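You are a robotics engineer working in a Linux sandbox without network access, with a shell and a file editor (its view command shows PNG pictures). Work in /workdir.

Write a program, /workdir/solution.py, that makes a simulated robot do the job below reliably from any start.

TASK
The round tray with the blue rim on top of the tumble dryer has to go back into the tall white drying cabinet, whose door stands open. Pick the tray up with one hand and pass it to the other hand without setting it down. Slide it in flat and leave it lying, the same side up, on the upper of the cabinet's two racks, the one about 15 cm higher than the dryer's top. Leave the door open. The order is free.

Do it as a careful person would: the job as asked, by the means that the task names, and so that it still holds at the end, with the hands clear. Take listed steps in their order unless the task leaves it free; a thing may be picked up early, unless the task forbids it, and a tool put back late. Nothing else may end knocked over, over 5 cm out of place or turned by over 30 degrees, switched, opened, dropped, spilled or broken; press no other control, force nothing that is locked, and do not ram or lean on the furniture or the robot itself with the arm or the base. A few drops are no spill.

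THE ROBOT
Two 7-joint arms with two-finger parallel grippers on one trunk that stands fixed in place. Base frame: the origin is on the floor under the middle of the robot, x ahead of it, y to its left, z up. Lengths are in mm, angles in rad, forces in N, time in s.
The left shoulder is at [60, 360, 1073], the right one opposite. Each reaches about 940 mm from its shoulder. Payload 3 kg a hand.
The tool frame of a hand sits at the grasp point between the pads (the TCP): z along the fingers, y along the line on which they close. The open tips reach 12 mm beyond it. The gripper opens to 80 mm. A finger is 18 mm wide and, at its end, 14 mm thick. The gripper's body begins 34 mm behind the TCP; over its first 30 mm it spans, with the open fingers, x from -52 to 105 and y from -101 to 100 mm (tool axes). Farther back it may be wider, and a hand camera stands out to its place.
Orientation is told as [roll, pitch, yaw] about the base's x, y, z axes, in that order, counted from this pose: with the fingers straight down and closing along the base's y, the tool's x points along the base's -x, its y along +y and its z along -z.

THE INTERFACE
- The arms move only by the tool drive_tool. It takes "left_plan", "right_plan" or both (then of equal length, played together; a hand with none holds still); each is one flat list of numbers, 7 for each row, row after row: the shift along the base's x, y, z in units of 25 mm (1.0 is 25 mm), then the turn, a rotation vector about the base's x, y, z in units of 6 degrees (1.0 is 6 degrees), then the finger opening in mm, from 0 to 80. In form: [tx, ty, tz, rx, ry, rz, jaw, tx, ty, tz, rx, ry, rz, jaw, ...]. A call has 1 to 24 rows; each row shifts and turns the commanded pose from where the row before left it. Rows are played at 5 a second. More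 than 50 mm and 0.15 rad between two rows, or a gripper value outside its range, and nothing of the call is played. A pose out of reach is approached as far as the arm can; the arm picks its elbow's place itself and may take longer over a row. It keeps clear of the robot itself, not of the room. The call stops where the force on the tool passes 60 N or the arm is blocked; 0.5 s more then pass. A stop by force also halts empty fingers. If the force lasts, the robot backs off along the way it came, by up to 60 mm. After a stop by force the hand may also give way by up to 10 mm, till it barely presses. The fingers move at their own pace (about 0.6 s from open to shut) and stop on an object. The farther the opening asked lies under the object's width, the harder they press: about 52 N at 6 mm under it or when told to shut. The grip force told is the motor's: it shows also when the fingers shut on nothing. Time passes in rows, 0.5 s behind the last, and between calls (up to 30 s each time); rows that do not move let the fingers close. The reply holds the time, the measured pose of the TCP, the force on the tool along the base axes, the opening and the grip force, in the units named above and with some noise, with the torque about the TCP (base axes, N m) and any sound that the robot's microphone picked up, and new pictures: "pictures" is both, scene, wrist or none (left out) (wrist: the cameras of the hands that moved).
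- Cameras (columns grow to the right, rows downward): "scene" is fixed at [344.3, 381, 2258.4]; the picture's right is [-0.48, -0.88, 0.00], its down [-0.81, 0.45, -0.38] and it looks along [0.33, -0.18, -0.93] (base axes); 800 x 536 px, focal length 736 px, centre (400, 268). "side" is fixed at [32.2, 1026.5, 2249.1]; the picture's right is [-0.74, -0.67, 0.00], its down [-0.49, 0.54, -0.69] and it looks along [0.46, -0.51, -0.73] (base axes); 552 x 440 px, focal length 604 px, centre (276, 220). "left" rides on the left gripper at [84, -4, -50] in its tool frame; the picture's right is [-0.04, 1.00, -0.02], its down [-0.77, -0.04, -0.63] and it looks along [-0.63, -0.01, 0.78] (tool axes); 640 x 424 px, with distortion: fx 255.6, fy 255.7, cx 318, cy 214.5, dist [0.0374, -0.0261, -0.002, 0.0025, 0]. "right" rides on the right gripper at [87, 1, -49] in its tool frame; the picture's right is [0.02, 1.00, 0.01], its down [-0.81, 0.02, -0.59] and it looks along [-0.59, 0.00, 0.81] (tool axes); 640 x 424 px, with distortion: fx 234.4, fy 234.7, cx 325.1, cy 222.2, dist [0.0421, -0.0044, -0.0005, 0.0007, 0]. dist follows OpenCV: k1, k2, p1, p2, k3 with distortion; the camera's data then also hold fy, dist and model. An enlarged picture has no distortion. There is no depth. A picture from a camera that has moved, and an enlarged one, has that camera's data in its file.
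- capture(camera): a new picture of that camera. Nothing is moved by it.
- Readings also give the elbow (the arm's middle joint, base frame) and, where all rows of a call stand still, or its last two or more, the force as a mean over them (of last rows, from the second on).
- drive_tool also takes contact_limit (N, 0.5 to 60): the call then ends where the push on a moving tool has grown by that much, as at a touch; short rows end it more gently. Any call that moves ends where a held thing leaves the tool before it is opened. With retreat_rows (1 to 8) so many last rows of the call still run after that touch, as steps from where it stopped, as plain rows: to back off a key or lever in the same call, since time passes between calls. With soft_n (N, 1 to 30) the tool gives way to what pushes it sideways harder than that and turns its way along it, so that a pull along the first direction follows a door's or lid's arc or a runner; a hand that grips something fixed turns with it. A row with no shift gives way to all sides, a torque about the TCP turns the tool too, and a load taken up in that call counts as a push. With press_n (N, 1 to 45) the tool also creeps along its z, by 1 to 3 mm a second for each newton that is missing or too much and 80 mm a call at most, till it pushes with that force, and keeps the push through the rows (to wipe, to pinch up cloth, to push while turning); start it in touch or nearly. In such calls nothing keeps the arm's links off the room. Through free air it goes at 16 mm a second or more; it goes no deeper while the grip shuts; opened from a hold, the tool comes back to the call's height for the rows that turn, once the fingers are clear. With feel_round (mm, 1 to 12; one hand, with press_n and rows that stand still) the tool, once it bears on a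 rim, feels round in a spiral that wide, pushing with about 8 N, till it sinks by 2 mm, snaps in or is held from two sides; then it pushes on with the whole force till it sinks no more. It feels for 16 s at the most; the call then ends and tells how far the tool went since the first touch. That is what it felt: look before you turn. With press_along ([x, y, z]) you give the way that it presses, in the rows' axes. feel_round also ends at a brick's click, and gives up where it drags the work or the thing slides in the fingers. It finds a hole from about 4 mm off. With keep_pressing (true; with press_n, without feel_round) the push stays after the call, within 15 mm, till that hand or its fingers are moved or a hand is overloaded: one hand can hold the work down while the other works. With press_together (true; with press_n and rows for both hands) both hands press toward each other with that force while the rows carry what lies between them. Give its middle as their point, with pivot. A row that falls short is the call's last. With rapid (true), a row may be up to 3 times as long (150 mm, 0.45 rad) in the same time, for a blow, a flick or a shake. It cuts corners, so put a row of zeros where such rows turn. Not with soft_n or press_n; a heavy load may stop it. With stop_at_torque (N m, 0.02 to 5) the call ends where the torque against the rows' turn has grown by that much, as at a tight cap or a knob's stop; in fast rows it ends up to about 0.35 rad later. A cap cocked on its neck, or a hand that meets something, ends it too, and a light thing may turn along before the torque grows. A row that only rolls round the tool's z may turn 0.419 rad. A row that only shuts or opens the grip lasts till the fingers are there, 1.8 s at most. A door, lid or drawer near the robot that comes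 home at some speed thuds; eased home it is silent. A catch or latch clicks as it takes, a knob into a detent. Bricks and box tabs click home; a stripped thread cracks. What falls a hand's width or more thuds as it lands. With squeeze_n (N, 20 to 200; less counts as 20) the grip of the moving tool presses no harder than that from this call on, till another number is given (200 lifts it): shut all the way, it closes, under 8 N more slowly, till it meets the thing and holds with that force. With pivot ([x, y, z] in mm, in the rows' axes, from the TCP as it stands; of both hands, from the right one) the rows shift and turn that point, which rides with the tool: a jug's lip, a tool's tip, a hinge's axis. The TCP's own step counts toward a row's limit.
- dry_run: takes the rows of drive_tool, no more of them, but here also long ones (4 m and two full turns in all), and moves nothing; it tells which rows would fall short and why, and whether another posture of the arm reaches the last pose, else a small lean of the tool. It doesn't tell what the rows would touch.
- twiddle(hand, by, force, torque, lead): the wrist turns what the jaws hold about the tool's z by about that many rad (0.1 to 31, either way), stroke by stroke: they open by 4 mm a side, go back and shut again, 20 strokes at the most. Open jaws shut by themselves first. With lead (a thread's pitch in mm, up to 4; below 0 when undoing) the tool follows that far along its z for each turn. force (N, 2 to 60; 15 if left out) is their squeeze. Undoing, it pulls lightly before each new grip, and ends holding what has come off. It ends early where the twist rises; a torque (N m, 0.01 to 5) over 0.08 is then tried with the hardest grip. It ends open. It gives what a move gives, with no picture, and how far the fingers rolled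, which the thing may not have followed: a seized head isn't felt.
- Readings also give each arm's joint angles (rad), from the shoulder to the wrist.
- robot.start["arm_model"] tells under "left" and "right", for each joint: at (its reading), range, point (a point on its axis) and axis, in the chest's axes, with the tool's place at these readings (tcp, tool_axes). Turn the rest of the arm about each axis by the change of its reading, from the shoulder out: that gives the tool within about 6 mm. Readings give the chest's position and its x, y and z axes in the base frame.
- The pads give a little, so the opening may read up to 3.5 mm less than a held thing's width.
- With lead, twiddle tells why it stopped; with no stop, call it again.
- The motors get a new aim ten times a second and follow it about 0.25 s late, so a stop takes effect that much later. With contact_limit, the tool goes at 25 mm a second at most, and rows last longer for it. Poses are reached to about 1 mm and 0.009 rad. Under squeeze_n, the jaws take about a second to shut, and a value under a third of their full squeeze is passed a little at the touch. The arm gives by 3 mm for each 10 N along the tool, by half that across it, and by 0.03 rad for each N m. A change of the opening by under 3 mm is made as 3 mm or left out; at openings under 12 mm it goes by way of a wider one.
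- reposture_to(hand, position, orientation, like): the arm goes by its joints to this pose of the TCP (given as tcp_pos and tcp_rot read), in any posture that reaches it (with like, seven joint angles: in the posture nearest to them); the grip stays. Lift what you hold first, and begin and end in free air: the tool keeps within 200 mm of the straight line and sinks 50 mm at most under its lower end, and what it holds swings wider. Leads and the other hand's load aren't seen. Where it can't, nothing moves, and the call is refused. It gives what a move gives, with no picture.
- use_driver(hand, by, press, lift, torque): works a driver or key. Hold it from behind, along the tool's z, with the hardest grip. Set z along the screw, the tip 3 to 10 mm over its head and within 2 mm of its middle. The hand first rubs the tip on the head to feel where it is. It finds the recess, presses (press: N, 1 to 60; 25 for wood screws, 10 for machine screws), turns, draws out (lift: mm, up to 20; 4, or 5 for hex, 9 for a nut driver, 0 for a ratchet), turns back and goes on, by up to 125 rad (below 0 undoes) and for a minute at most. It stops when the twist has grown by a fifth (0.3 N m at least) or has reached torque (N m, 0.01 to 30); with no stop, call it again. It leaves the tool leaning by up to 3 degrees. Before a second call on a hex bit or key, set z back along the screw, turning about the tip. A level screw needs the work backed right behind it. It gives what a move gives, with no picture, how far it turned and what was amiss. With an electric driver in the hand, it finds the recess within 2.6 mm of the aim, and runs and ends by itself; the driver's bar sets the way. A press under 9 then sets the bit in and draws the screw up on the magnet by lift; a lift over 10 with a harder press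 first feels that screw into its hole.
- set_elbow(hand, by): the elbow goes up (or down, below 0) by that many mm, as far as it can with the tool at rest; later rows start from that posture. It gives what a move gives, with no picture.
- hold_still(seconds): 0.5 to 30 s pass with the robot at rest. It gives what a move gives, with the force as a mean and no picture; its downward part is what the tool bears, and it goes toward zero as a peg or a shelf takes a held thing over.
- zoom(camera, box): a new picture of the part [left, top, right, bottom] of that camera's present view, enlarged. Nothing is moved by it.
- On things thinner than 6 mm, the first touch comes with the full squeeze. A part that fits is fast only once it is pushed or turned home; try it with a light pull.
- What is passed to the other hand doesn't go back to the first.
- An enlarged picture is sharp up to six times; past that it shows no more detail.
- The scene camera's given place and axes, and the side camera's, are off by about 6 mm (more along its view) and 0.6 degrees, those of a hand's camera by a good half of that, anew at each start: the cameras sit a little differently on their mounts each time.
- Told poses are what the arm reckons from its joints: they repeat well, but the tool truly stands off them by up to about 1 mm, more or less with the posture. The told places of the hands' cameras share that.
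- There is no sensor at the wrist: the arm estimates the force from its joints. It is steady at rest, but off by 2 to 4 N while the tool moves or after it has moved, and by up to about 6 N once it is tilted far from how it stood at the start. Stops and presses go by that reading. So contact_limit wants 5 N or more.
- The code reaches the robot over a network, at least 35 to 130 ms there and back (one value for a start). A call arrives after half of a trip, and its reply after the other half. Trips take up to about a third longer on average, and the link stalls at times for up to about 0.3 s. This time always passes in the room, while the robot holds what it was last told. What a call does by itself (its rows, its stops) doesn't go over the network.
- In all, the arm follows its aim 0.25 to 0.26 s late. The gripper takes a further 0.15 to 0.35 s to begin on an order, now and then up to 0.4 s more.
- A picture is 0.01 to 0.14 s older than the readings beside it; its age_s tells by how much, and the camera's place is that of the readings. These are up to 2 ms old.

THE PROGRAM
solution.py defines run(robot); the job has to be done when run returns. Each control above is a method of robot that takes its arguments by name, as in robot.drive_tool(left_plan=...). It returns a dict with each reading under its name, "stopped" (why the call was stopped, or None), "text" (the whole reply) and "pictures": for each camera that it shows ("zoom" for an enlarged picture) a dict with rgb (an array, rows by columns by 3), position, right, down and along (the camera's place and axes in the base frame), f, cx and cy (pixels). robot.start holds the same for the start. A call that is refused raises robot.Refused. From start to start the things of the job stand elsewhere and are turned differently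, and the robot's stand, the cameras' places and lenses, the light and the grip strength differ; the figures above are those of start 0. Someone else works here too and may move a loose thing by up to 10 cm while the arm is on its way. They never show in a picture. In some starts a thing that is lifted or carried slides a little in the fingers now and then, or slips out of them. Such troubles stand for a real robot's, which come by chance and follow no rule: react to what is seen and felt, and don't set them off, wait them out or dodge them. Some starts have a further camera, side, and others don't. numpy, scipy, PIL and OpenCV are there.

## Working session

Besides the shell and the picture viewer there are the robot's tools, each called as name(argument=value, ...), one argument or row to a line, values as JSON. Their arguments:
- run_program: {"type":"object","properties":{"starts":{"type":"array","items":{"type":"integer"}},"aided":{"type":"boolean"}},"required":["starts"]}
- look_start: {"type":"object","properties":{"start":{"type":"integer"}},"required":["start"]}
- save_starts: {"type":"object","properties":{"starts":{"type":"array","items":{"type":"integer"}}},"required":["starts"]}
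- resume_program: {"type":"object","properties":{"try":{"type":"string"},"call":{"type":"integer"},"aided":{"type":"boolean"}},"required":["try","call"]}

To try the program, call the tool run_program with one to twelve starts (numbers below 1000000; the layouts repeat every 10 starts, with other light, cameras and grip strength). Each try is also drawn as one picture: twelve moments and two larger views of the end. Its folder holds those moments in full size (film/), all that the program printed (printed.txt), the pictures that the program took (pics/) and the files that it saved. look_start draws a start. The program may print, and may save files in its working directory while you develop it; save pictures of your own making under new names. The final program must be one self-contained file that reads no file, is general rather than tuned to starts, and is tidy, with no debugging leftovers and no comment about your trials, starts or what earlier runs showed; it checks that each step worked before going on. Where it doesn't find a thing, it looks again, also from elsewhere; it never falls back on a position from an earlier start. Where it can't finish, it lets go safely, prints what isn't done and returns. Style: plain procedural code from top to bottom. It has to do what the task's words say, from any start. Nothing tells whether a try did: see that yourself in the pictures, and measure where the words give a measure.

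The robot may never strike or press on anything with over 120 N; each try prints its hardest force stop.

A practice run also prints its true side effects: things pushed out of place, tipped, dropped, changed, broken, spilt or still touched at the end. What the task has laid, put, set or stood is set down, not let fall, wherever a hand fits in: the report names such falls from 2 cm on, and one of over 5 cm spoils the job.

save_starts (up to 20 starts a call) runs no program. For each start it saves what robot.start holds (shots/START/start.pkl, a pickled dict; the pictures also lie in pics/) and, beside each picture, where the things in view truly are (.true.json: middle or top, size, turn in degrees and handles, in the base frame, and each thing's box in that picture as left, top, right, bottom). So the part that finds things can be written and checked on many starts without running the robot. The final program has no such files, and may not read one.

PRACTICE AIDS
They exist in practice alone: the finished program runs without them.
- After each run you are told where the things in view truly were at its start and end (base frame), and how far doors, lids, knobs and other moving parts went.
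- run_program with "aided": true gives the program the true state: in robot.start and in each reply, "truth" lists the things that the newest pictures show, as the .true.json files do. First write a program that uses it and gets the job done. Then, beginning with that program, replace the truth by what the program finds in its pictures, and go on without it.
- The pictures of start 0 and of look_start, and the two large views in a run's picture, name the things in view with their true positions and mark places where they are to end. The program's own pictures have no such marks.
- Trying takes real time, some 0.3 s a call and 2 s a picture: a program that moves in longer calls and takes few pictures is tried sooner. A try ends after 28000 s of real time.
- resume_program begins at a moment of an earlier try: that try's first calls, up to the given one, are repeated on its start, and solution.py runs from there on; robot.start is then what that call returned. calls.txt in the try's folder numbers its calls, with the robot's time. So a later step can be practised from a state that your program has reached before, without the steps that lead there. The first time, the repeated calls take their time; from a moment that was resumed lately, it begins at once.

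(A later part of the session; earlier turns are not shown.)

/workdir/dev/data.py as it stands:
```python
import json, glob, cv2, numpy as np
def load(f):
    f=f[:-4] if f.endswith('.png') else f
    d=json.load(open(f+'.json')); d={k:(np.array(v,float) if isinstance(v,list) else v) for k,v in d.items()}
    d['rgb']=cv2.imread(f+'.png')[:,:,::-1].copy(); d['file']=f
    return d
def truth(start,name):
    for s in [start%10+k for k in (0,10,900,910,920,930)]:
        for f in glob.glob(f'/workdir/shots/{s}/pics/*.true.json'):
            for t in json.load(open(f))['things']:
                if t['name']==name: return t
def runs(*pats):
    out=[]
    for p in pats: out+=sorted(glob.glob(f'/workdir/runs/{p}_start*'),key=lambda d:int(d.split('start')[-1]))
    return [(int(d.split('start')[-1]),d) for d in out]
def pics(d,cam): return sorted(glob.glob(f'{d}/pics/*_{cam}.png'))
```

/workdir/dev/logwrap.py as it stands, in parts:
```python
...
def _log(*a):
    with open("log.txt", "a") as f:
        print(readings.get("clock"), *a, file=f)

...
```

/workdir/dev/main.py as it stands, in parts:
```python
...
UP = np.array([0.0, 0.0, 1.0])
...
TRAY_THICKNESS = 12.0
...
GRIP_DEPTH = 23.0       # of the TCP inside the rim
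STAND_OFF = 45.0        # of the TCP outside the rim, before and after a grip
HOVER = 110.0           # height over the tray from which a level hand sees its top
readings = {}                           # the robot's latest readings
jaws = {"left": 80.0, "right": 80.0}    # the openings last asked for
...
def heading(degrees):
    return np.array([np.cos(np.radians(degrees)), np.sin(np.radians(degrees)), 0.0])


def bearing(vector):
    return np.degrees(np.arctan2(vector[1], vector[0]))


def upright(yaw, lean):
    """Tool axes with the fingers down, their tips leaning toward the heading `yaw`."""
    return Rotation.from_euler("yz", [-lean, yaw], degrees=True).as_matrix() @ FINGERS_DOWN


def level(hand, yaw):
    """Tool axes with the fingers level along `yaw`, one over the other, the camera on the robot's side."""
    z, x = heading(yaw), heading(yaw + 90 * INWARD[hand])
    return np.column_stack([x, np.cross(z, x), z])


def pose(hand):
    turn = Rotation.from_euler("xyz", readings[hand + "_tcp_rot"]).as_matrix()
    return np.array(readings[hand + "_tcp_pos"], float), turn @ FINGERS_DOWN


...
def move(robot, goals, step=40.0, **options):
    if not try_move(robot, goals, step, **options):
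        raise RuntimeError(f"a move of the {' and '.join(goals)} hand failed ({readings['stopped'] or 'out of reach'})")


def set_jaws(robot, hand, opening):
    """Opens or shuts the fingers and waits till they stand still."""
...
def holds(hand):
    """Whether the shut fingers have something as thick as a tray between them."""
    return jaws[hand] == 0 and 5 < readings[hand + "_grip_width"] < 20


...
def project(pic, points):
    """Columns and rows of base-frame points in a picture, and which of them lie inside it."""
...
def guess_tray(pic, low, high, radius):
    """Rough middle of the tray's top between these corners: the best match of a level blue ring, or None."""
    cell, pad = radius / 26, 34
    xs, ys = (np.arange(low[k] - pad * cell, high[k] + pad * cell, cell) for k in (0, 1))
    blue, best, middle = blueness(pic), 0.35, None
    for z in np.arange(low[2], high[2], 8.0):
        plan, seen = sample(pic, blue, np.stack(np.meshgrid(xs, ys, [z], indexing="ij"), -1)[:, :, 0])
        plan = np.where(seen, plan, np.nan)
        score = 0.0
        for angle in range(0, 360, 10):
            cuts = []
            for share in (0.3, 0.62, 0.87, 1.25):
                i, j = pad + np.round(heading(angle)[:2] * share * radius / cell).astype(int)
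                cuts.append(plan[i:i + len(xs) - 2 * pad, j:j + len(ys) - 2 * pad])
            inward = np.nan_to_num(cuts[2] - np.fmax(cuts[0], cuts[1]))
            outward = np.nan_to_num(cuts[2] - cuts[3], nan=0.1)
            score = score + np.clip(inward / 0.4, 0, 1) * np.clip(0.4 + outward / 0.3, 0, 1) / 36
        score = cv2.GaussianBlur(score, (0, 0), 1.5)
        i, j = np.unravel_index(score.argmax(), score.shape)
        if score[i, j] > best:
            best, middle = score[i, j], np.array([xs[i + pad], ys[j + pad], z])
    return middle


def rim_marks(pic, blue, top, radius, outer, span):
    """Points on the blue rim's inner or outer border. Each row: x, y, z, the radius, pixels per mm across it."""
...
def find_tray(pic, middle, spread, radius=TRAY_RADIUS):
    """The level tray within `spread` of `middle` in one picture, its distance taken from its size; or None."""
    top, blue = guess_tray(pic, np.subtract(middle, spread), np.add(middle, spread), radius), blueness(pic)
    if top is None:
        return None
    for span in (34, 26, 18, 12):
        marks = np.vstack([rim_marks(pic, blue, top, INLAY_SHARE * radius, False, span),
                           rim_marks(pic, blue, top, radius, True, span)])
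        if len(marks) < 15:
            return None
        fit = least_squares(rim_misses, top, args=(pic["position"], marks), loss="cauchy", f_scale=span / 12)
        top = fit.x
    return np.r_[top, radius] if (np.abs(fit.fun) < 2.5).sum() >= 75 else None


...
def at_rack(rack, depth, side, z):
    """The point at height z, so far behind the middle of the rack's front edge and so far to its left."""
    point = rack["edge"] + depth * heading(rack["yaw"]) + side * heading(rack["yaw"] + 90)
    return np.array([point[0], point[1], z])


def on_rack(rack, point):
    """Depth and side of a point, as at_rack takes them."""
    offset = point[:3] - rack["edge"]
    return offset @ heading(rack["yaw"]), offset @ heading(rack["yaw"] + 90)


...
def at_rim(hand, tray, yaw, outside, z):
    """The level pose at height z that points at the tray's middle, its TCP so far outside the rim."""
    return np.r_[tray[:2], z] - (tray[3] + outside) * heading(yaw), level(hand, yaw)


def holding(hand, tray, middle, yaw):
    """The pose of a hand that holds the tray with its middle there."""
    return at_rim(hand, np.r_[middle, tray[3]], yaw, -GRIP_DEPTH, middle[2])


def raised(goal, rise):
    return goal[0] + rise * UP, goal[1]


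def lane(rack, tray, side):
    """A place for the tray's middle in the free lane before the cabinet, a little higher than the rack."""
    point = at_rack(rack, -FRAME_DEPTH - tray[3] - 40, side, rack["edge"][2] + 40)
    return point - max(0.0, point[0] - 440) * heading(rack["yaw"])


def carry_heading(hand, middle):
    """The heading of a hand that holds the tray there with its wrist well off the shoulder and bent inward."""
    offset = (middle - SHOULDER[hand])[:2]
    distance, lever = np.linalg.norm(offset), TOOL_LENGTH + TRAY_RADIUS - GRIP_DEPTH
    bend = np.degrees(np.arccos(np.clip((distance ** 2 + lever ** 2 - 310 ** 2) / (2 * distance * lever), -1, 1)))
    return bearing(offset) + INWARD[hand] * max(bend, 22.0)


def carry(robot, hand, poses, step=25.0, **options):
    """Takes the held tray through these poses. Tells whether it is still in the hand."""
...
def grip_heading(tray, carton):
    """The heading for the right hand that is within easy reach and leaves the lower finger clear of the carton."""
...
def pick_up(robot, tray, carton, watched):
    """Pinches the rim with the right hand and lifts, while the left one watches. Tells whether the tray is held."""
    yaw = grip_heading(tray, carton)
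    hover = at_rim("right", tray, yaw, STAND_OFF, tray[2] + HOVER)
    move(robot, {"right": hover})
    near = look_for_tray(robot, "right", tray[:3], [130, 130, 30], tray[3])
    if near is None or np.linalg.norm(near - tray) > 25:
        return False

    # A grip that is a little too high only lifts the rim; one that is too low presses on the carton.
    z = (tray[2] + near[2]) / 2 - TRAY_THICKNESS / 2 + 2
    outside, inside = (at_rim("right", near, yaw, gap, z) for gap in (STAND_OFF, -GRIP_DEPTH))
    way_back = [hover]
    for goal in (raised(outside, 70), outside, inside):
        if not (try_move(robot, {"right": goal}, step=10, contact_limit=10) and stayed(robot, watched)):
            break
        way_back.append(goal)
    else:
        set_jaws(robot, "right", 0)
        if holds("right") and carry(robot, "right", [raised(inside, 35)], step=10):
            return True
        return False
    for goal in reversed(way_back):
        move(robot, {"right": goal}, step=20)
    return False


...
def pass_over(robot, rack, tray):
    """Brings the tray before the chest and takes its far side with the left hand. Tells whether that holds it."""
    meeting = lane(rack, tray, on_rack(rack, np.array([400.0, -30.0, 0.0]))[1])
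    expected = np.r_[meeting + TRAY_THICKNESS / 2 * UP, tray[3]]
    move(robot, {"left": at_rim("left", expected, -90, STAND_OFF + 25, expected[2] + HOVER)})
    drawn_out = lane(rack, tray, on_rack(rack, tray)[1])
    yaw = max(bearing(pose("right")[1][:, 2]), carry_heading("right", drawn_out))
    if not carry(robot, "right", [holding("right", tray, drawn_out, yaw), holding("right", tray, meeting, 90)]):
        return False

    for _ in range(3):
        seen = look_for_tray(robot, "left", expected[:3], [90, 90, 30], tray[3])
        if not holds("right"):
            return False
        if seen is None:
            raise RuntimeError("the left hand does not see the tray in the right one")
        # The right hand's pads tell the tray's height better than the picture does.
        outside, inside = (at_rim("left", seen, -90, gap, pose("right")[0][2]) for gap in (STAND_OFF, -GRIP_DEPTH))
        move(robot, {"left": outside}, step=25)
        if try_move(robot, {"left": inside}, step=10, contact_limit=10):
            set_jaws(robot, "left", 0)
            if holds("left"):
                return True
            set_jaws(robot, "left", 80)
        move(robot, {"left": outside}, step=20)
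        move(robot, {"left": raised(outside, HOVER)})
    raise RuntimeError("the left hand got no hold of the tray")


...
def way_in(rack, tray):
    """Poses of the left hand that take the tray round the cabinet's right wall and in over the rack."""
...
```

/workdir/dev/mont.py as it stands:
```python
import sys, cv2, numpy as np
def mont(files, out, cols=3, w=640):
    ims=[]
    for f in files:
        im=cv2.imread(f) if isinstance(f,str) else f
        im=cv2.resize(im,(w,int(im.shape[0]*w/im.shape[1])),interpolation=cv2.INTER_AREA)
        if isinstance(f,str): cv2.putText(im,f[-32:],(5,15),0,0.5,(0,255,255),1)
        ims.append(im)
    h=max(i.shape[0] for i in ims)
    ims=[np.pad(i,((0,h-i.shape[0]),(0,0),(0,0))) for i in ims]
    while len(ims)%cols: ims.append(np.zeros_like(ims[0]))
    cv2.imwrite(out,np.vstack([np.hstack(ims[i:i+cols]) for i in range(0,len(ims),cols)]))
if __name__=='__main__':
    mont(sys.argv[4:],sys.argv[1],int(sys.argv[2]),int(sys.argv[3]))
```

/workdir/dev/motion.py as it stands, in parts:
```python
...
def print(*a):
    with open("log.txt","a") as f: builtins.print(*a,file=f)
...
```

View /workdir/runs/008_start32/pics/074_right.png

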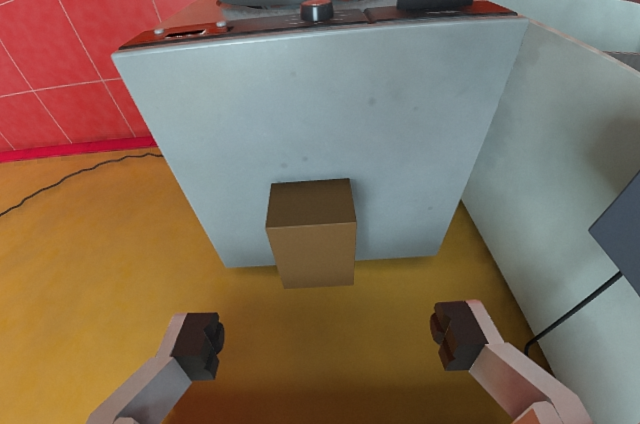

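```bash
cd /workdir && cat > dev/t6.py <<'E'
import sys; sys.path.insert(0,'/workdir/dev')
from data import *; from main import *
np.set_printoptions(suppress=True,linewidth=200,precision=1)
def unproj(p,uv,z):
    r=least_squares(lambda x: np.array(project(p,np.array([[*x,z]]))[:2]).ravel()-uv,[850,-350]); return r.x
p=load('runs/008_start32/pics/074_right')
for uv in [(265,227),(355,222),(353,284),(284,288)]: print(unproj(p,np.array(uv),971))
for uv in [(272,183),(349,178)]: print(unproj(p,np.array(uv),851))
E
python3 dev/t6.py; for d in runs/006_start32 runs/007_start104732 runs/007_start3002 runs/004_start22; do grep -h "survey_tray\|grip_heading\|look_for" $d/log.txt | head -3;  grep -B1 stayed $d/log.txt | grep _tray; done
```

```text
[ 827.8 -453.5]
[ 826.8 -297. ]
[1042.8 -289.9]
[1046.3 -448.6]
[ 830.6 -451.8]
[ 828.5 -293.9]
26.0 survey_tray [[902.2, -362.0, 987.3, 153.8], [[827.4, -451.4, 852.3], -0.5], [903.9, -365.0, 987.1, 155.0]]
26.0 grip_heading 24
31.5 look_for_tray [901.5, -367.4, 989.1, 153.8]
34.2 find_tray [903.4, -364.8, 987.1, 155.0]
38.0 find_tray [903.5, -364.8, 987.2, 155.0]
41.6 find_tray [904.5, -365.0, 986.6, 155.0]
24.6 survey_tray [[904.4, -363.4, 987.1, 154.6], [[828.4, -451.4, 851.2], 0.0], [905.7, -363.6, 981.5, 155.0]]
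24.6 grip_heading 22
30.1 look_for_tray [899.2, -363.1, 985.6, 154.6]
32.7 find_tray [907.3, -364.5, 980.4, 155.0]
36.3 find_tray [906.8, -364.0, 980.5, 155.0]
39.8 find_tray [907.5, -363.9, 980.1, 155.0]
24.1 survey_tray [[906.3, -364.4, 979.9, 155.7], [[825.9, -457.8, 850.7], 1.0], [898.8, -363.9, 980.8, 155.0]]
24.1 grip_heading 18
29.5 look_for_tray [904.8, -363.3, 981.8, 155.7]
32.0 find_tray [896.9, -362.6, 981.8, 155.0]
35.7 find_tray [901.0, -364.0, 979.4, 155.0]
39.2 find_tray [900.5, -364.4, 979.5, 155.0]
6.5 survey_tray [[904.3, -362.7, 988.1, 113.1, 154.9], [[826.3, -452.7, 856.1], 0]]
14.6 grip_heading 26
29.2 look_for_tray [902.4, -365.2, 986.5, 113.1, 154.9]
31.4 fit_tray [901.6, -360.7, 979.4, 113.1, 154.9]
35.2 fit_tray [903.6, -361.2, 978.5, 113.1, 154.9]
```

```bash
cd /workdir && cat > dev/dry.py <<'E'

def _dry(robot, hand, poses):
    here, turned = pose(hand); plan = []
    for p, a in poses:
        plan += [*((np.array(p) - here) / 25), *(np.degrees(Rotation.from_matrix(a @ turned.T).as_rotvec()) / 6), 80]
        here, turned = np.array(p, float), a
    try:
        return robot.dry_run(**{hand + "_plan": [float(x) for x in plan]})["text"].replace("\n", " ")[:230]
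    except robot.Refused as e:
        return "REFUSED " + str(e)

def run(robot):
    readings.update(robot.start)
    out = open("dry.txt", "w")
    move(robot, {"left": ([400, 450, 1290], upright(0, 0)), "right": ([450, -260, 1300], upright(-5, 12))})
    for x in (640, 720, 800, 880, 930, 970):
        for y in (-500, -430, -360, -290, -220, -140):
            tray = np.array([x, y, 982, 155.0])
            rack = {"edge": np.array([600.0 if x < 900 else 680, y + 820, 1000]), "yaw": 2, "width": 600}
            carton = (np.array([x - 102, y - 90, 850.0]), 2)
            try: yaw = grip_heading(tray, carton)
            except RuntimeError: print("R", x, y, "NO HEADING", file=out); continue
            z = 978
            meeting = lane(rack, tray, on_rack(rack, np.array([400.0, -30.0, 0.0]))[1])
            drawn_out = lane(rack, tray, on_rack(rack, tray)[1])
            poses = [(tray[:3] - 300 * heading(45) + 140 * UP, upright(45, 20)), at_rim("right", tray, yaw, STAND_OFF, tray[2] + HOVER),
                     at_rim("right", tray, yaw, STAND_OFF, z), at_rim("right", tray, yaw, -GRIP_DEPTH, z), at_rim("right", tray, yaw, -GRIP_DEPTH, z + 35),
                     holding("right", tray, drawn_out, max(yaw, carry_heading("right", drawn_out))), holding("right", tray, meeting, 90)]
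            tip = tray[:3] - 120 * heading(yaw)
            clearance = min(max((carton[0] - tip - edge * heading(yaw + 90)) @ heading(2 + face) for face in (0, 90)) for edge in (-9, 0, 9))
            print("R", x, y, yaw, round(clearance), _dry(robot, "right", poses), file=out)
    move(robot, {"right": ([400, -450, 1300], upright(-5, 12))})
    move(robot, {"left": ([406, -110, 1243], upright(-25, 16))})
    move(robot, {"left": ([400, 195, 1158], level("left", -90))})
    move(robot, {"left": ([400, 110, 1042], level("left", -90))})
    for x in (570, 610, 680, 760):
        for y in (320, 390, 520, 640, 720):
            for yaw in (-6, 9):
                rack = {"edge": np.array([x, y, 1000.0]), "yaw": yaw, "width": 600}
                tray = np.array([800, -300, 982, 155.0])
                meeting = lane(rack, tray, on_rack(rack, np.array([400.0, -30.0, 0.0]))[1])
                poses = [holding("left", tray, meeting, -90)] + way_in(rack, tray); p, a = poses[-1]
                poses += [(p - 34 * UP, a), (p - 34 * UP - 68 * a[:, 2], a), (p + 56 * UP - 68 * a[:, 2], a),
                          (at_rack(rack, -150, 0, 1200), upright(yaw, 15)), (at_rack(rack, -105, 0, 1017), upright(yaw, 10)), (at_rack(rack, 60, 0, 1017), upright(yaw, 10))]
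                print("L", x, y, yaw, round(bearing(a[:, 2])), _dry(robot, "left", poses), file=out)
E
cat dev/main.py dev/dry.py > solution.py
```

```text
(no output)
```

resume_program(
  try="006_start34",
  call=1,
)

```text
start 34: the program ran to its end; ended at 19 s after 81 calls; force stops 0; side effects: none; picture: runs/009_start34/film.png
truly, at the start (base frame, mm): round tray middle [847.0, -401.0, 974.0], turned 38.0 degrees; drying cabinet upper rack top [944.0, 438.0, 998.0], turned -92.0 degrees; cabinet timer middle [652.0, 56.0, 1228.0], turned to 0.0 degrees (shut 0.0, open 270.0)
truly, at the end (base frame, mm): round tray middle [847.0, -401.0, 974.0], turned 38.0 degrees; drying cabinet upper rack top [944.0, 438.0, 998.0], turned -92.0 degrees; cabinet timer middle [652.0, 56.0, 1228.0], turned to 0.0 degrees (shut 0.0, open 270.0)
truly, parts that move: cabinet timer turns from 0 (shut) to 270 (open) degrees: 0 at the start, 0 to 0 on the way, 0 at the end
```

```bash
cd /workdir && cat runs/009_start34/dry.txt | sed 's/All [0-9]* rows.*/ok/' | cut -c1-260
```

```text
R 640 -500 80 29 every row is in reach
R 640 -430 82 30 every row is in reach
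R 640 -360 82 30 every row is in reach
R 640 -290 82 30 every row is in reach
R 640 -220 82 30 every row is in reach
R 640 -140 82 30 every row is in reach
R 720 -500 72 23 every row is in reach
R 720 -430 80 29 every row is in reach
R 720 -360 82 30 every row is in reach
R 720 -290 82 30 every row is in reach
R 720 -220 82 30 every row is in reach
R 720 -140 82 30 every row is in reach
R 800 -500 64 15 every row is in reach
R 800 -430 72 23 every row is in reach
R 800 -360 78 28 every row is in reach
R 800 -290 82 30 every row is in reach
R 800 -220 82 30 every row is in reach
R 800 -140 82 30 every row is in reach
R 880 -500 4 15 right hand would fall short: row 7 (row 7: the arm would meet the robot's body; short by 266.0 mm and 0.681 rad; another posture of the arm reaches the last pose)
R 880 -430 62 13 every row is in reach
R 880 -360 68 20 every row is in reach
R 880 -290 72 23 every row is in reach
R 880 -220 76 26 every row is in reach
R 880 -140 80 29 every row is in reach
R 930 -500 6 14 every row is in reach
R 930 -430 10 13 every row is in reach
R 930 -360 62 13 every row is in reach
R 930 -290 66 18 every row is in reach
R 930 -220 70 22 every row is in reach
R 930 -140 72 23 every row is in reach
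R 970 -500 6 14 every row is in reach
R 970 -430 10 13 every row is in reach
R 970 -360 14 10 every row is in reach
R 970 -290 60 11 every row is in reach
R 970 -220 64 15 every row is in reach
R 970 -140 66 18 every row is in reach
L 570 320 -6 -28 left hand would fall short: row 1, 2 (row 1: joint 4 at its end (1 is at the shoulder); short by 28.0 mm and 0.0 rad; another posture of the arm reaches the last pose)
L 570 320 9 -26 every row is in reach
L 570 390 -6 -26 left hand would fall short: row 1, 2 (row 1: joint 4 at its end (1 is at the shoulder); short by 35.0 mm and 0.0 rad; another posture of the arm reaches the last pose)
L 570 390 9 -19 every row is in reach
L 570 520 -6 -26 left hand would fall short: row 1, 2, 3, 4, 5 (row 1: joint 4 at its end (1 is at the shoulder); short by 48.0 mm and 0.0 rad; another posture of the arm reaches the last pose)
L 570 520 9 -11 every row is in reach
L 570 640 -6 -26 left hand would fall short: row 1, 2, 3, 4, 5 (row 1: joint 4 at its end (1 is at the shoulder); short by 61.0 mm and 0.0 rad; another posture of the arm reaches the last pose)
L 570 640 9 -11 every row is in reach
L 570 720 -6 -26 left hand would fall short: row 1, 2, 3, 4, 5 (row 1: joint 4 at its end (1 is at the shoulder); short by 69.0 mm and 0.0 rad; another posture of the arm reaches the last pose)
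L 570 720 9 -11 left hand would fall short: row 2 (row 2: the arm would meet the robot's body; short by 193.0 mm and 0.367 rad; another posture of the arm reaches the last pose)
L 610 320 -6 -26 every row is in reach
L 610 320 9 -25 every row is in reach
L 610 390 -6 -26 every row is in reach
L 610 390 9 -18 every row is in reach
L 610 520 -6 -26 left hand would fall short: row 1, 2, 3, 4, 5 (row 1: joint 4 at its end (1 is at the shoulder); short by 9.0 mm and 0.0 rad; another posture of the arm reaches the last pose)
L 610 520 9 -11 every row is in reach
L 610 640 -6 -26 left hand would fall short: row 1, 2, 3, 4, 5 (row 1: joint 4 at its end (1 is at the shoulder); short by 22.0 mm and 0.0 rad; another posture of the arm reaches the last pose)
L 610 640 9 -11 every row is in reach
L 610 720 -6 -26 left hand would fall short: row 1, 2, 3, 4, 5 (row 1: joint 4 at its end (1 is at the shoulder); short by 30.0 mm and 0.0 rad; another posture of the arm reaches the last pose)
L 610 720 9 -11 every row is in reach
L 680 320 -6 -26 every row is in reach
L 680 320 9 -24 every row is in reach
L 680 390 -6 -26 every row is in reach
L 680 390 9 -19 every row is in reach
L 680 520 -6 -26 every row is in reach
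L 680 520 9 -11 every row is in reach
L 680 640 -6 -26 left hand would fall short: row 2, 3 (row 2: joint 4 at its end (1 is at the shoulder); short by 331.0 mm and 0.663 rad; another posture of the arm reaches the last pose)
L 680 640 9 -11 every row is in reach
L 680 720 -6 -26 left hand would fall short: row 2, 3 (row 2: joint 4 at its end (1 is at the shoulder); short by 408.0 mm and 0.96 rad; another posture of the arm reaches the last pose)
L 680 720 9 -11 every row is in reach
L 760 320 -6 -26 every row is in reach
L 760 320 9 -24 every row is in reach
L 760 390 -6 -26 every row is in reach
L 760 390 9 -19 every row is in reach
L 760 520 -6 -26 every row is in reach
L 760 520 9 -11 every row is in reach
L 760 640 -6 -26 every row is in reach
L 760 640 9 -11 every row is in reach
L 760 720 -6 -26 left hand would fall short: row 11 (row 11: the arm is stretched; short by 16.0 mm and 0.0 rad; no clear posture reaches the last pose from here; it does with the tool turned by [0.332, -0.401, 0.07] rad about the base axes)
L 760 720 9 -11 left hand would fall short: row 11 (row 11: the arm is stretched; short by 18.0 mm and 0.0 rad; no clear posture reaches the last pose from here; it does with the tool turned by [0.419, -0.314, 0.07] rad about the base axes)
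```

```bash
cd /workdir && cat > dev/dry.py <<'E'

def _dry(robot, hand, poses):
    here, turned = pose(hand); plan = []
    for p, a in poses:
        plan += [*((np.array(p) - here) / 25), *(np.degrees(Rotation.from_matrix(a @ turned.T).as_rotvec()) / 6), 80]
        here, turned = np.array(p, float), a
    try:
        return robot.dry_run(**{hand + "_plan": [float(x) for x in plan]})["text"].replace("\n", " ")[:230]
    except robot.Refused as e:
        return "REFUSED " + str(e)

def _layouts(n):
    g = np.random.default_rng(1)
    for _ in range(n):
        perp, lat, yaw = g.uniform(635, 735), g.uniform(310, 610), g.uniform(-8, 8)
        rack = {"edge": perp * heading(yaw) + lat * heading(yaw + 90) + g.uniform(985, 1015) * UP, "yaw": yaw, "width": g.uniform(585, 620)}
        tray = np.r_[at_rack(rack, g.uniform(-50, 250), -g.uniform(670, 960), rack["edge"][2] - 18), 155.0]
        carton = (tray[:3] - g.uniform(75, 105) * heading(yaw) - g.uniform(65, 95) * heading(yaw + 90), yaw)
        yield f"{perp:.0f} {lat:.0f} {yaw:.1f} tray {tray[:2].round()}", rack, tray, carton

def run(robot):
    readings.update(robot.start)
    out = open("dry.txt", "w")
    move(robot, {"left": ([400, 450, 1290], upright(0, 0)), "right": ([450, -260, 1300], upright(-5, 12))})
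    for name, rack, tray, carton in _layouts(150):
        try: yaw = grip_heading(tray, carton)
        except RuntimeError: print("R", name, "NO HEADING", file=out); continue
        z = tray[2] - 4
        meeting = lane(rack, tray, on_rack(rack, np.array([400.0, -30.0, 0.0]))[1])
        drawn_out = lane(rack, tray, on_rack(rack, tray)[1])
        poses = [(tray[:3] - 300 * heading(45) + 140 * UP, upright(45, 20)), at_rim("right", tray, yaw, STAND_OFF, tray[2] + HOVER),
                 at_rim("right", tray, yaw, STAND_OFF, z), at_rim("right", tray, yaw, -GRIP_DEPTH, z), at_rim("right", tray, yaw, -GRIP_DEPTH, z + 35),
                 holding("right", tray, drawn_out, max(yaw, carry_heading("right", drawn_out))), holding("right", tray, meeting, 90),
                 at_rim("right", np.r_[meeting, 155], 90, STAND_OFF, meeting[2])]
        tip = tray[:3] - 120 * heading(yaw)
        clearance = min(max((carton[0] - tip - edge * heading(yaw + 90)) @ heading(carton[1] + face) for face in (0, 90)) for edge in (-9, 0, 9))
        print("R", name, yaw, "clear", round(clearance), _dry(robot, "right", poses), file=out)
    move(robot, {"right": ([400, -450, 1300], upright(-5, 12))})
    move(robot, {"left": ([400, 420, 1113], upright(12, 26))})
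    for name, rack, tray, carton in _layouts(150):
        yaw, top = rack["yaw"], rack["edge"][2]
        meeting = lane(rack, tray, on_rack(rack, np.array([400.0, -30.0, 0.0]))[1])
        post = np.array([min(lane(rack, tray, -450)[0], 420), max(tray[1] + 230, -110), tray[2] + 260])
        m = np.r_[meeting, 155]
        poses = [(post, upright(bearing(tray[:3] - post), 16)), at_rim("left", m, -90, STAND_OFF + 25, m[2] + 6 + HOVER), at_rim("left", m, -90, STAND_OFF, m[2]),
                 holding("left", tray, meeting, -90)] + way_in(rack, tray); p, a = poses[-1]
        poses += [(p - 34 * UP, a), (p - 34 * UP - 68 * a[:, 2], a), (p + 56 * UP - 68 * a[:, 2], a),
                  (at_rack(rack, -150, 0, top + 200), upright(yaw, 15)), (at_rack(rack, -105, 0, top + 17), upright(yaw, 10)), (at_rack(rack, 60, 0, top + 17), upright(yaw, 10))]
        print("L", name, round(bearing(a[:, 2])), _dry(robot, "left", poses), file=out)
E
cat dev/main.py dev/dry.py > solution.py
```

```text
(no output)
```

resume_program(
  try="006_start34",
  call=1,
)

```text
start 34: the program ran to its end; ended at 25 s after 303 calls; force stops 0; side effects: none; picture: runs/010_start34/film.png
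truly, at the start (base frame, mm): round tray middle [847.0, -401.0, 974.0], turned 38.0 degrees; drying cabinet upper rack top [944.0, 438.0, 998.0], turned -92.0 degrees; cabinet timer middle [652.0, 56.0, 1228.0], turned to 0.0 degrees (shut 0.0, open 270.0)
truly, at the end (base frame, mm): round tray middle [847.0, -401.0, 974.0], turned 38.0 degrees; drying cabinet upper rack top [944.0, 438.0, 998.0], turned -92.0 degrees; drying cabinet door middle [331.0, 846.0, 1061.0], turned to 100.0 degrees (shut 0.0, open 100.0)
truly, parts that move: cabinet timer turns from 0 (shut) to 270 (open) degrees: 0 at the start, 0 to 0 on the way, 0 at the end; drying cabinet door turns from 0 (shut) to 100 (open) degrees: 100 at the start, 100 to 100 on the way, 100 at the end
```

```bash
cd /workdir && f=$(ls -d runs/*/ | tail -1)dry.txt; grep -c "every row" $f; grep -v "every row" $f | cut -c1-220; grep -o "clear [-0-9]*" $f | sort -k2 -n | head -8
```

```text
297
R 646 371 -3.5 tray [ 733. -626.] -2 clear 21 right hand would fall short: row 7, 8 (row 7: the arm would meet the robot's body; short by 327.0 mm and 0.908 rad; another posture of the arm reaches the last pose)
R 653 331 -6.8 tray [ 789. -587.] 14 clear 30 right hand would fall short: row 7, 8 (row 7: the arm would meet the robot's body; short by 297.0 mm and 0.75 rad; another posture of the arm reaches the last pose)
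R 714 316 -7.4 tray [ 761. -711.] -6 clear 18 right hand would fall short: row 7 (row 7: joint 4 at its end (1 is at the shoulder); short by 292.0 mm and 0.838 rad; another posture of the arm reaches the last pose)
clear 13
clear 14
clear 16
clear 18
clear 18
clear 20
clear 21
clear 21
```

```bash
cd /workdir && cat > dev/t7.py <<'E'
# per-run digest of the dev log
import sys,re,ast; sys.path.insert(0,'/workdir/dev')
from data import *; from main import *
np.set_printoptions(suppress=True,linewidth=220,precision=0)
for s,d in runs(*sys.argv[1:]):
    L=open(d+'/log.txt').read().splitlines()
    get=lambda n:[ast.literal_eval(l.split(n,1)[1].strip()) for l in L if l.split()[1]==n]
    looks=get('look_for_tray'); 
    if not get('slide_in'): print(s,'FAILED',open(d+'/printed.txt').read()); continue
    rk=get('fit_rack')[-1]; rk['edge']=np.array(rk['edge']); tray=np.array(get('size_tray')[-1])
    meeting = lane(rk, tray, on_rack(rk, np.array([400.0, -30.0, 0.0]))[1])
    p,a=way_in(rk,tray)[-1]; laid=p+(tray[3]-GRIP_DEPTH)*a[:,2]
    r=truth(s,'drying cabinet upper rack'); e=np.array(r['top'])-220*heading(r['yaw']+90)
    J=np.loadtxt(d+'/joints.txt')
    print(s,'grip',get('grip_heading'),'looks',len(looks),'pass',np.array(looks[1][:3])-meeting-6*UP,'laid',np.array(looks[2][:2])-laid[:2],'rack',rk['edge']-e,rk['yaw']-r['yaw']-90,rk['width'],'top',round(get('lay_down')[0]-e[2],1),'j4',J[:,4].max(),J[:,11].max(),'calls',len(open(d+'/calls.txt').readlines()))
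E
python3 dev/t7.py 006 007; python3 - <<'E'
import pickle
s=pickle.load(open('/workdir/shots/0/start.pkl','rb'))
print(s['arm_model']['left'])
E
```

```text
30 grip [72] looks 4 pass [3. 4. 1.] laid [ 3. -2.] rack [ -5. -10.  -1.] 0.0 585.0 top -0.3 j4 2.915 2.705 calls 60
31 grip [76] looks 4 pass [-7.  6.  2.] laid [ 8. -1.] rack [ -9. -15.   4.] 0.5 605.0 top 0.2 j4 2.915 2.745 calls 60
32 grip [24] looks 4 pass [-6. 12. -0.] laid [4. 2.] rack [ -3. -10.   1.] -0.5 615.0 top 0.4 j4 2.897 2.866 calls 60
33 grip [76] looks 4 pass [-6.  6.  2.] laid [2. 2.] rack [-6. -1.  2.] 0.5 605.0 top 0.6 j4 2.902 2.651 calls 60
34 grip [68] looks 4 pass [2. 5. 0.] laid [6. 0.] rack [-4. -8.  1.] 1.0 615.0 top 0.5 j4 2.901 2.655 calls 60
35 grip [76] looks 4 pass [-5.  1.  3.] laid [-1. -1.] rack [-4. -8. -4.] 0.5 595.0 top 0.6 j4 2.897 2.686 calls 60
36 grip [76] looks 4 pass [-1. 10.  3.] laid [ 3. -3.] rack [ -7. -11.   3.] 0.0 595.0 top 0.2 j4 2.906 2.803 calls 60
37 grip [88] looks 4 pass [-1.  0. -1.] laid [1. 4.] rack [ -2. -14.  -3.] 0.0 625.0 top -0.4 j4 2.923 2.758 calls 60
38 grip [80] looks 4 pass [-7.  2.  2.] laid [2. 1.] rack [-5. -8. -1.] 0.5 605.0 top 0.4 j4 2.892 2.683 calls 60
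39 grip [82] looks 4 pass [-15.   5.  -0.] laid [1. 7.] rack [-6. -5. -2.] 0.5 615.0 top -0.1 j4 2.918 2.662 calls 60
3002 grip [18] looks 4 pass [-1. -7.  1.] laid [-4.  2.] rack [-12.  -6.  -0.] -1.0 595.0 top 0.4 j4 2.904 2.852 calls 60
15773 grip [76] looks 4 pass [ 2. -1.  0.] laid [ 0. -0.] rack [-2. -6. -1.] 0.5 615.0 top 0.4 j4 2.908 2.653 calls 60
48214 FAILED Not done: the tray is not in its place, because the right hand got no lasting hold of the tray.

104732 grip [22] looks 4 pass [-2.  6.  1.] laid [2. 3.] rack [ -7. -10.   0.] 0.0 605.0 top 0.0 j4 2.882 2.866 calls 60
250117 grip [88] looks 4 pass [-6. 15.  4.] laid [ 6. -4.] rack [ -6. -19.   1.] 0.5 605.0 top 0.0 j4 2.909 2.763 calls 60
399008 grip [82] looks 4 pass [-0. 10.  3.] laid [ 3. -4.] rack [ -4. -14.   2.] 0.0 605.0 top 0.0 j4 2.904 2.693 calls 60
512349 grip [78] looks 4 pass [-3.  4.  2.] laid [-2.  2.] rack [-2. -5. -5.] 0.5 615.0 top -0.6 j4 2.915 2.665 calls 60
678901 grip [76] looks 4 pass [-3.  2. -3.] laid [-1.  4.] rack [ -9. -10.   3.] 0.5 595.0 top -0.2 j4 2.892 2.744 calls 60
734565 grip [88] looks 4 pass [-3.  8.  2.] laid [ 7. -2.] rack [-5. -2.  2.] 1.0 595.0 top 0.6 j4 2.901 2.669 calls 60
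845210 grip [74] looks 4 pass [-3.  4.  0.] laid [-2.  5.] rack [-3. -9. -5.] 0.0 605.0 top 0.1 j4 2.915 2.676 calls 60
923456 grip [76] looks 4 pass [-1.  3.  0.] laid [1. 2.] rack [-6. -7.  2.] -0.5 615.0 top 0.0 j4 2.927 2.798 calls 60
999997 grip [88] looks 4 pass [-6. 15.  3.] laid [ 5. -2.] rack [-8. -4.  4.] 0.0 605.0 top 0.4 j4 2.909 2.78 calls 60
{'at': [0.0569, -0.54856, 0.07802, 2.20767, 0.04049, 1.48126, 0.11956], 'range': [[-2.86234, 2.86234], [-1.72788, 1.72788], [-2.86234, 2.86234], [0.10472, 3.03687], [-2.86234, 2.86234], [-0.57596, 3.12414], [-3.64774, 2.07694]], 'point': [[60.0, 360.0, 0.0], [60.0, 360.0, 0.0], [-104.5, 369.4, 269.6], [-34.8, 359.0, 312.5], [351.8, 309.0, 360.3], [351.8, 309.0, 360.3], [439.2, 298.5, 253.3]], 'axis': [[0.0, 0.0, -1.0], [0.0568, 0.9984, 0.0], [0.5206, -0.0296, -0.8533], [0.123, 0.9916, 0.0406], [-0.9889, 0.119, 0.0895], [0.1195, 0.9928, 0.0002], [0.0, -0.0002, 1.0]], 'slides': [False, False, False, False, False, False, False], 'tcp': [439.2, 298.6, 153.3], 'tool_axes': [[-1.0, 0.0003, 0.0], [0.0003, 1.0, 0.0002], [0.0, 0.0002, -1.0]]}
```

```bash
cd /workdir && cat > dev/t8.py <<'E'
# margins of the tray finder: guess score and inlier count in every picture that it is used on
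import sys,os,re; sys.path.insert(0,'/workdir/dev')
from data import *
from multiprocessing import Pool
cv2.setNumThreads(1)
src=open('/workdir/dev/main.py').read()
src=src.replace("    return middle\n\n\ndef rim_marks","    STAT['score']=best\n    return middle\n\n\ndef rim_marks")
src=src.replace("    return np.r_[top, radius] if","    STAT['in']=(np.abs(fit.fun) < 2.5).sum()\n    return np.r_[top, radius] if")
STAT={}; exec(src)
def one(a):
    s,d=a; t=np.array(truth(s,'round tray')['centre'])+[0,0,6]; r=np.array(truth(s,'drying cabinet upper rack')['top'])
    R=pics(d,'right'); L=pics(d,'left'); out=[]
    jobs=[(R[2],[780,-320,960],[330,380,130]),(R[3],t,[130,130,60]),(R[4],t,[130,130,30])]+[(f,t,[40,40,30]) for f in L[5:9]]
    if len(L)==12: jobs+=[(L[9],[420,-30,1046],[90,90,30]),(L[10],r+[-70,0,12],[180,180,30]),(L[11],r+[-70,0,12],[180,180,30])]
    jobs+=[(L[3],r+[-70,0,12],[180,180,30])]
    for f,m,sp in jobs:
        STAT.clear(); x=find_tray(load(f),m,sp); out.append(f"{STAT['score']:.2f}/{STAT.get('in',0):3d}")
    return s,out
with Pool(2) as P:
    for s,o in P.map(one,runs(*sys.argv[1:])): print(f"{s:7d}",*o)
E
echo "        over     oblique  hover    watch0   watch1   watch2   watch3   pass     laid     final    emptyrack"; python3 dev/t8.py 006 007
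```

```text
        over     oblique  hover    watch0   watch1   watch2   watch3   pass     laid     final    emptyrack
     30 0.99/143 0.98/147 0.85/142 0.99/142 0.99/142 0.99/142 0.99/142 0.90/137 0.98/149 0.96/142 0.35/  0
     31 0.98/146 0.98/146 0.84/135 0.99/143 0.99/143 0.99/143 0.99/142 0.88/128 0.96/148 0.93/145 0.35/  0
     32 0.98/142 0.98/146 0.76/127 0.98/142 0.99/142 0.99/142 0.96/138 0.85/127 0.96/148 0.92/145 0.35/  0
     33 0.98/145 0.98/146 0.84/136 0.99/143 0.99/143 0.99/143 0.99/143 0.76/122 0.97/148 0.94/145 0.35/  0
     34 0.98/142 0.98/147 0.84/139 0.99/142 0.99/142 0.99/142 0.99/142 0.89/132 0.97/149 0.94/145 0.35/  0
     35 0.98/143 0.98/146 0.86/138 0.99/144 0.99/144 0.99/144 0.99/144 0.88/130 0.97/148 0.94/138 0.35/  0
     36 0.98/147 0.98/147 0.88/140 0.99/144 0.99/144 0.99/144 0.99/144 0.86/121 0.97/148 0.96/142 0.35/  0
     37 0.98/145 0.98/146 0.90/140 0.98/144 0.98/144 0.98/144 0.98/144 0.77/127 0.97/148 0.97/145 0.35/  0
     38 0.98/144 0.98/146 0.83/138 0.99/143 0.99/143 0.99/143 0.99/142 0.87/136 0.98/149 0.97/144 0.35/  0
     39 0.98/148 0.97/146 0.74/120 0.97/145 0.97/145 0.98/145 0.98/144 0.71/108 0.97/149 0.95/144 0.35/  0
   3002 0.98/142 0.98/147 0.78/129 0.99/142 0.99/142 0.99/142 0.96/132 0.89/142 0.97/149 0.89/134 0.35/  0
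  15773 0.98/144 0.98/147 0.82/137 0.99/143 0.99/143 0.99/143 0.99/143 0.71/117 0.97/149 0.96/145 0.35/  0
  48214 0.98/141 0.97/147 0.74/122 0.99/142 0.99/142 0.99/142 0.99/142 0.35/  0
 104732 0.98/142 0.97/147 0.89/143 0.99/142 0.99/142 0.99/142 0.95/134 0.81/131 0.97/148 0.94/143 0.35/  0
 250117 0.98/144 0.98/146 0.90/137 0.98/144 0.98/144 0.98/144 0.98/144 0.87/129 0.96/148 0.90/145 0.35/  0
 399008 0.98/144 0.98/147 0.70/110 0.99/143 0.99/143 0.99/143 0.99/143 0.88/134 0.98/148 0.97/144 0.35/  0
 512349 0.98/149 0.98/146 0.90/142 0.98/145 0.98/145 0.98/145 0.98/144 0.86/135 0.97/148 0.95/144 0.35/  0
 678901 0.98/146 0.97/146 0.74/122 0.99/144 0.99/144 0.99/144 0.99/143 0.87/132 0.97/148 0.91/136 0.35/  0
 734565 0.98/142 0.98/146 0.77/125 0.98/144 0.99/144 0.98/144 0.98/143 0.72/110 0.97/148 0.95/144 0.35/  0
 845210 0.97/144 0.98/147 0.73/121 0.99/142 0.99/142 0.99/142 0.99/142 0.90/135 0.97/148 0.95/142 0.35/  0
 923456 0.98/147 0.97/146 0.86/139 0.98/143 0.98/144 0.98/144 0.98/144 0.69/111 0.97/148 0.96/141 0.35/  0
 999997 0.98/143 0.98/146 0.87/135 0.98/144 0.98/144 0.98/144 0.98/144 0.89/138 0.97/149 0.95/145 0.35/  0
```

```bash
cd /workdir && python3 dev/mont.py dev/m1.png 4 400 $(for s in 30 31 32 33 34 35 36 37 38 39; do ls runs/006_start$s/pics/*_right.png | sed -n 4p; done)
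```

```text
(no output)
```

View /workdir/dev/m1.png

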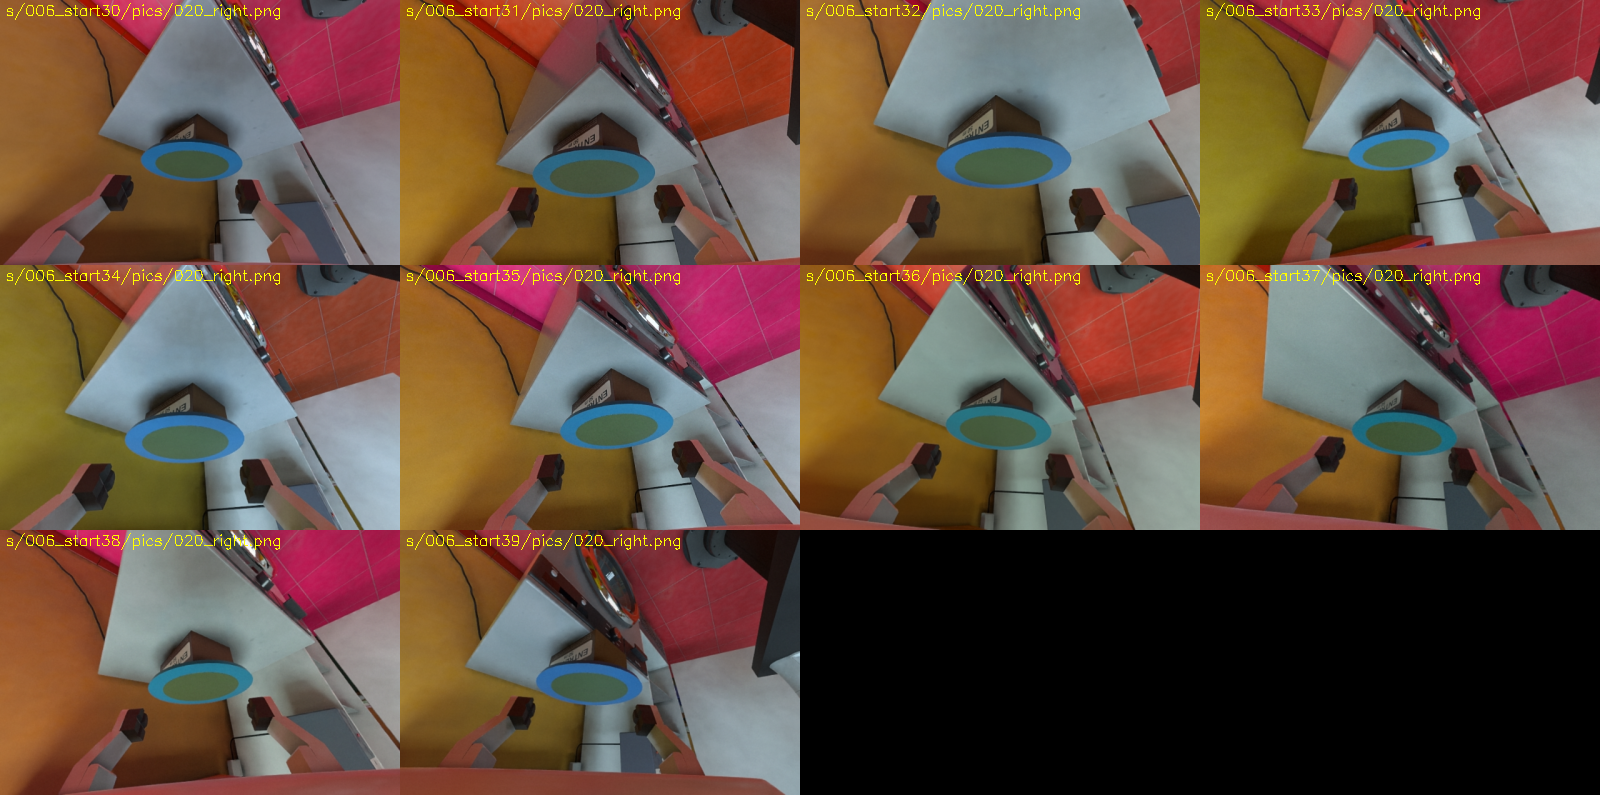

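```bash
cd /workdir && python3 - <<'E'
s=open('dev/main.py').read()
old='''    z = (tray[2] + near[2]) / 2 - TRAY_THICKNESS / 2 + 2
    outside, inside = (at_rim("right", near, yaw, gap, z) for gap in (STAND_OFF, -GRIP_DEPTH))
'''
new='''    tray = (tray + near) / 2
    z = tray[2] - TRAY_THICKNESS / 2 + 2
    outside, inside = (at_rim("right", tray, yaw, gap, z) for gap in (STAND_OFF, -GRIP_DEPTH))
'''
assert old in s; s=s.replace(old,new)
old='''        if holds("right") and carry(robot, "right", [raised(inside, 35)], step=10):
            return True
        return False
'''
new='''        return holds("right") and carry(robot, "right", [raised(inside, 35)], step=10)
'''
assert old in s; s=s.replace(old,new)
old='''    yaw = max(bearing(pose("right")[1][:, 2]), carry_heading("right", drawn_out))
    if not carry(robot, "right", [holding("right", tray, drawn_out, yaw), holding("right", tray, meeting, 90)]):
'''
new='''    poses = [holding("right", tray, middle, max(bearing(pose("right")[1][:, 2]), carry_heading("right", middle)))
             for middle in (drawn_out, (drawn_out + meeting) / 2)]
    if not carry(robot, "right", poses + [holding("right", tray, meeting, 90)]):
'''
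assert old in s; s=s.replace(old,new)
open('dev/main.py','w').write(s)
s=open('dev/dry.py').read()
s=s.replace('holding("right", tray, meeting, 90),','holding("right", tray, (drawn_out+meeting)/2, max(yaw, carry_heading("right", (drawn_out+meeting)/2))), holding("right", tray, meeting, 90),')
s=s.replace("_layouts(150)","_layouts(400)")
open('dev/dry.py','w').write(s)
E
cat dev/main.py dev/dry.py > solution.py
```

```text
(no output)
```

resume_program(
  try="006_start34",
  call=1,
)

```text
start 34: the program ran to its end; ended at 54 s after 803 calls; force stops 0; side effects: none; picture: runs/011_start34/film.png
truly, at the start (base frame, mm): round tray middle [847.0, -401.0, 974.0], turned 38.0 degrees; drying cabinet upper rack top [944.0, 438.0, 998.0], turned -92.0 degrees; cabinet timer middle [652.0, 56.0, 1228.0], turned to 0.0 degrees (shut 0.0, open 270.0)
truly, at the end (base frame, mm): round tray middle [847.0, -401.0, 974.0], turned 38.0 degrees; drying cabinet upper rack top [944.0, 438.0, 998.0], turned -92.0 degrees; drying cabinet door middle [331.0, 846.0, 1061.0], turned to 100.0 degrees (shut 0.0, open 100.0)
truly, parts that move: cabinet timer turns from 0 (shut) to 270 (open) degrees: 0 at the start, 0 to 0 on the way, 0 at the end; drying cabinet door turns from 0 (shut) to 100 (open) degrees: 100 at the start, 100 to 100 on the way, 100 at the end
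```

```bash
cd /workdir && f=$(ls -d runs/*/ | tail -1)dry.txt; grep -c "every row" $f; grep -v "every row" $f | cut -c1-220; grep -o "clear [-0-9]*" $f | sort -k2 -n | head -5
```

```text
798
R 731 324 -4.7 tray [ 904. -632.] -4 clear 19 right hand would fall short: row 1, 2 (row 1: the arm is stretched; short by 24.0 mm and 0.035 rad; another posture of the arm reaches the last pose)
R 725 340 -3.0 tray [ 923. -626.] 14 clear 31 right hand would fall short: row 1, 2, 6, 7, 8 (row 1: the arm is stretched; short by 43.0 mm and 0.052 rad; another posture of the arm reaches the last pose)
clear 10
clear 11
clear 12
clear 13
clear 14
```

```bash
cd /workdir && cat > dev/faults.py <<'E'

# ---- development fault injection, one fault for each layout
_TRAYS = np.array([[895,-233],[748,-379],[905,-363],[791,-383],[847,-401],[763,-279],[729,-234],[745,-296],[858,-185],[683,-340]])
_F = {"n": None, "done": False}
def _once(*ns):
    if _F["n"] in ns and not _F["done"]:
        _F["done"] = True; _log("FAULT", _F["n"]); print("FAULT", _F["n"]); return True
    return False
_o = {n: globals()[n] for n in "survey_tray carry stayed look_for_tray lay_down pick_up".split()}
def survey_tray(robot, rack):
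    tray, carton, watched = _o["survey_tray"](robot, rack)
    if _F["n"] is None: _F["n"] = int(np.linalg.norm(_TRAYS - tray[:2], axis=1).argmin())
    if _once(0):
        d = np.array([30, 90, 0, 0.]); return tray + d, (carton[0] + d[:3], carton[1]), watched + d
    if _once(8):
        a = at_rim("right", tray, 60, 40, tray[2] - 6)
        move(robot, {"right": raised(a, HOVER)}); set_jaws(robot, "right", 0); move(robot, {"right": a}, step=10)
        move(robot, {"right": at_rim("right", tray, 60, -35, tray[2] - 6)}, step=5)
        move(robot, {"right": a}); set_jaws(robot, "right", 80); move(robot, {"right": raised(a, HOVER)})
    return tray, carton, watched
def carry(robot, hand, poses, step=25.0, **options):
    r = _o["carry"](robot, hand, poses, step, **options)
    if hand == "right" and len(poses) == 1 and _once(1, 2):
        p, a = pose("right"); jaws["right"] = 60.0
        move(robot, {"right": (p - 45 * a[:, 2] - 12 * UP, a)}, step=5); jaws["right"] = 0.0
        move(robot, {"right": (p - 45 * a[:, 2], a)}); move(robot, {"right": (p, a)})
        return holds("right")
    return r
_count = {"stayed": 0}
def stayed(robot, watched):
    _count["stayed"] += 1
    return _o["stayed"](robot, watched) and not (_count["stayed"] == 3 and _once(3))
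def look_for_tray(robot, hand, *a):
    r = _o["look_for_tray"](robot, hand, *a)
    if hand == "left" and _once(4): return None
    if hand == "left" and _once(5): return r + [0, 60, 0, 0]
    if _F["n"] == 7 and abs(pose(hand)[1][2, 2]) < 0.1: return r - np.r_[pose(hand)[1][:, 2] * (18 if hand == "right" else 9), 0]
    return r
def lay_down(robot, rack, tray):
    if _once(6): rack["edge"] = rack["edge"] - 45 * UP
    if _once(9): raise RuntimeError("of an injected fault")
    return _o["lay_down"](robot, rack, tray)
E
cat dev/main.py dev/logwrap.py dev/faults.py > solution.py
```

```text
(no output)
```

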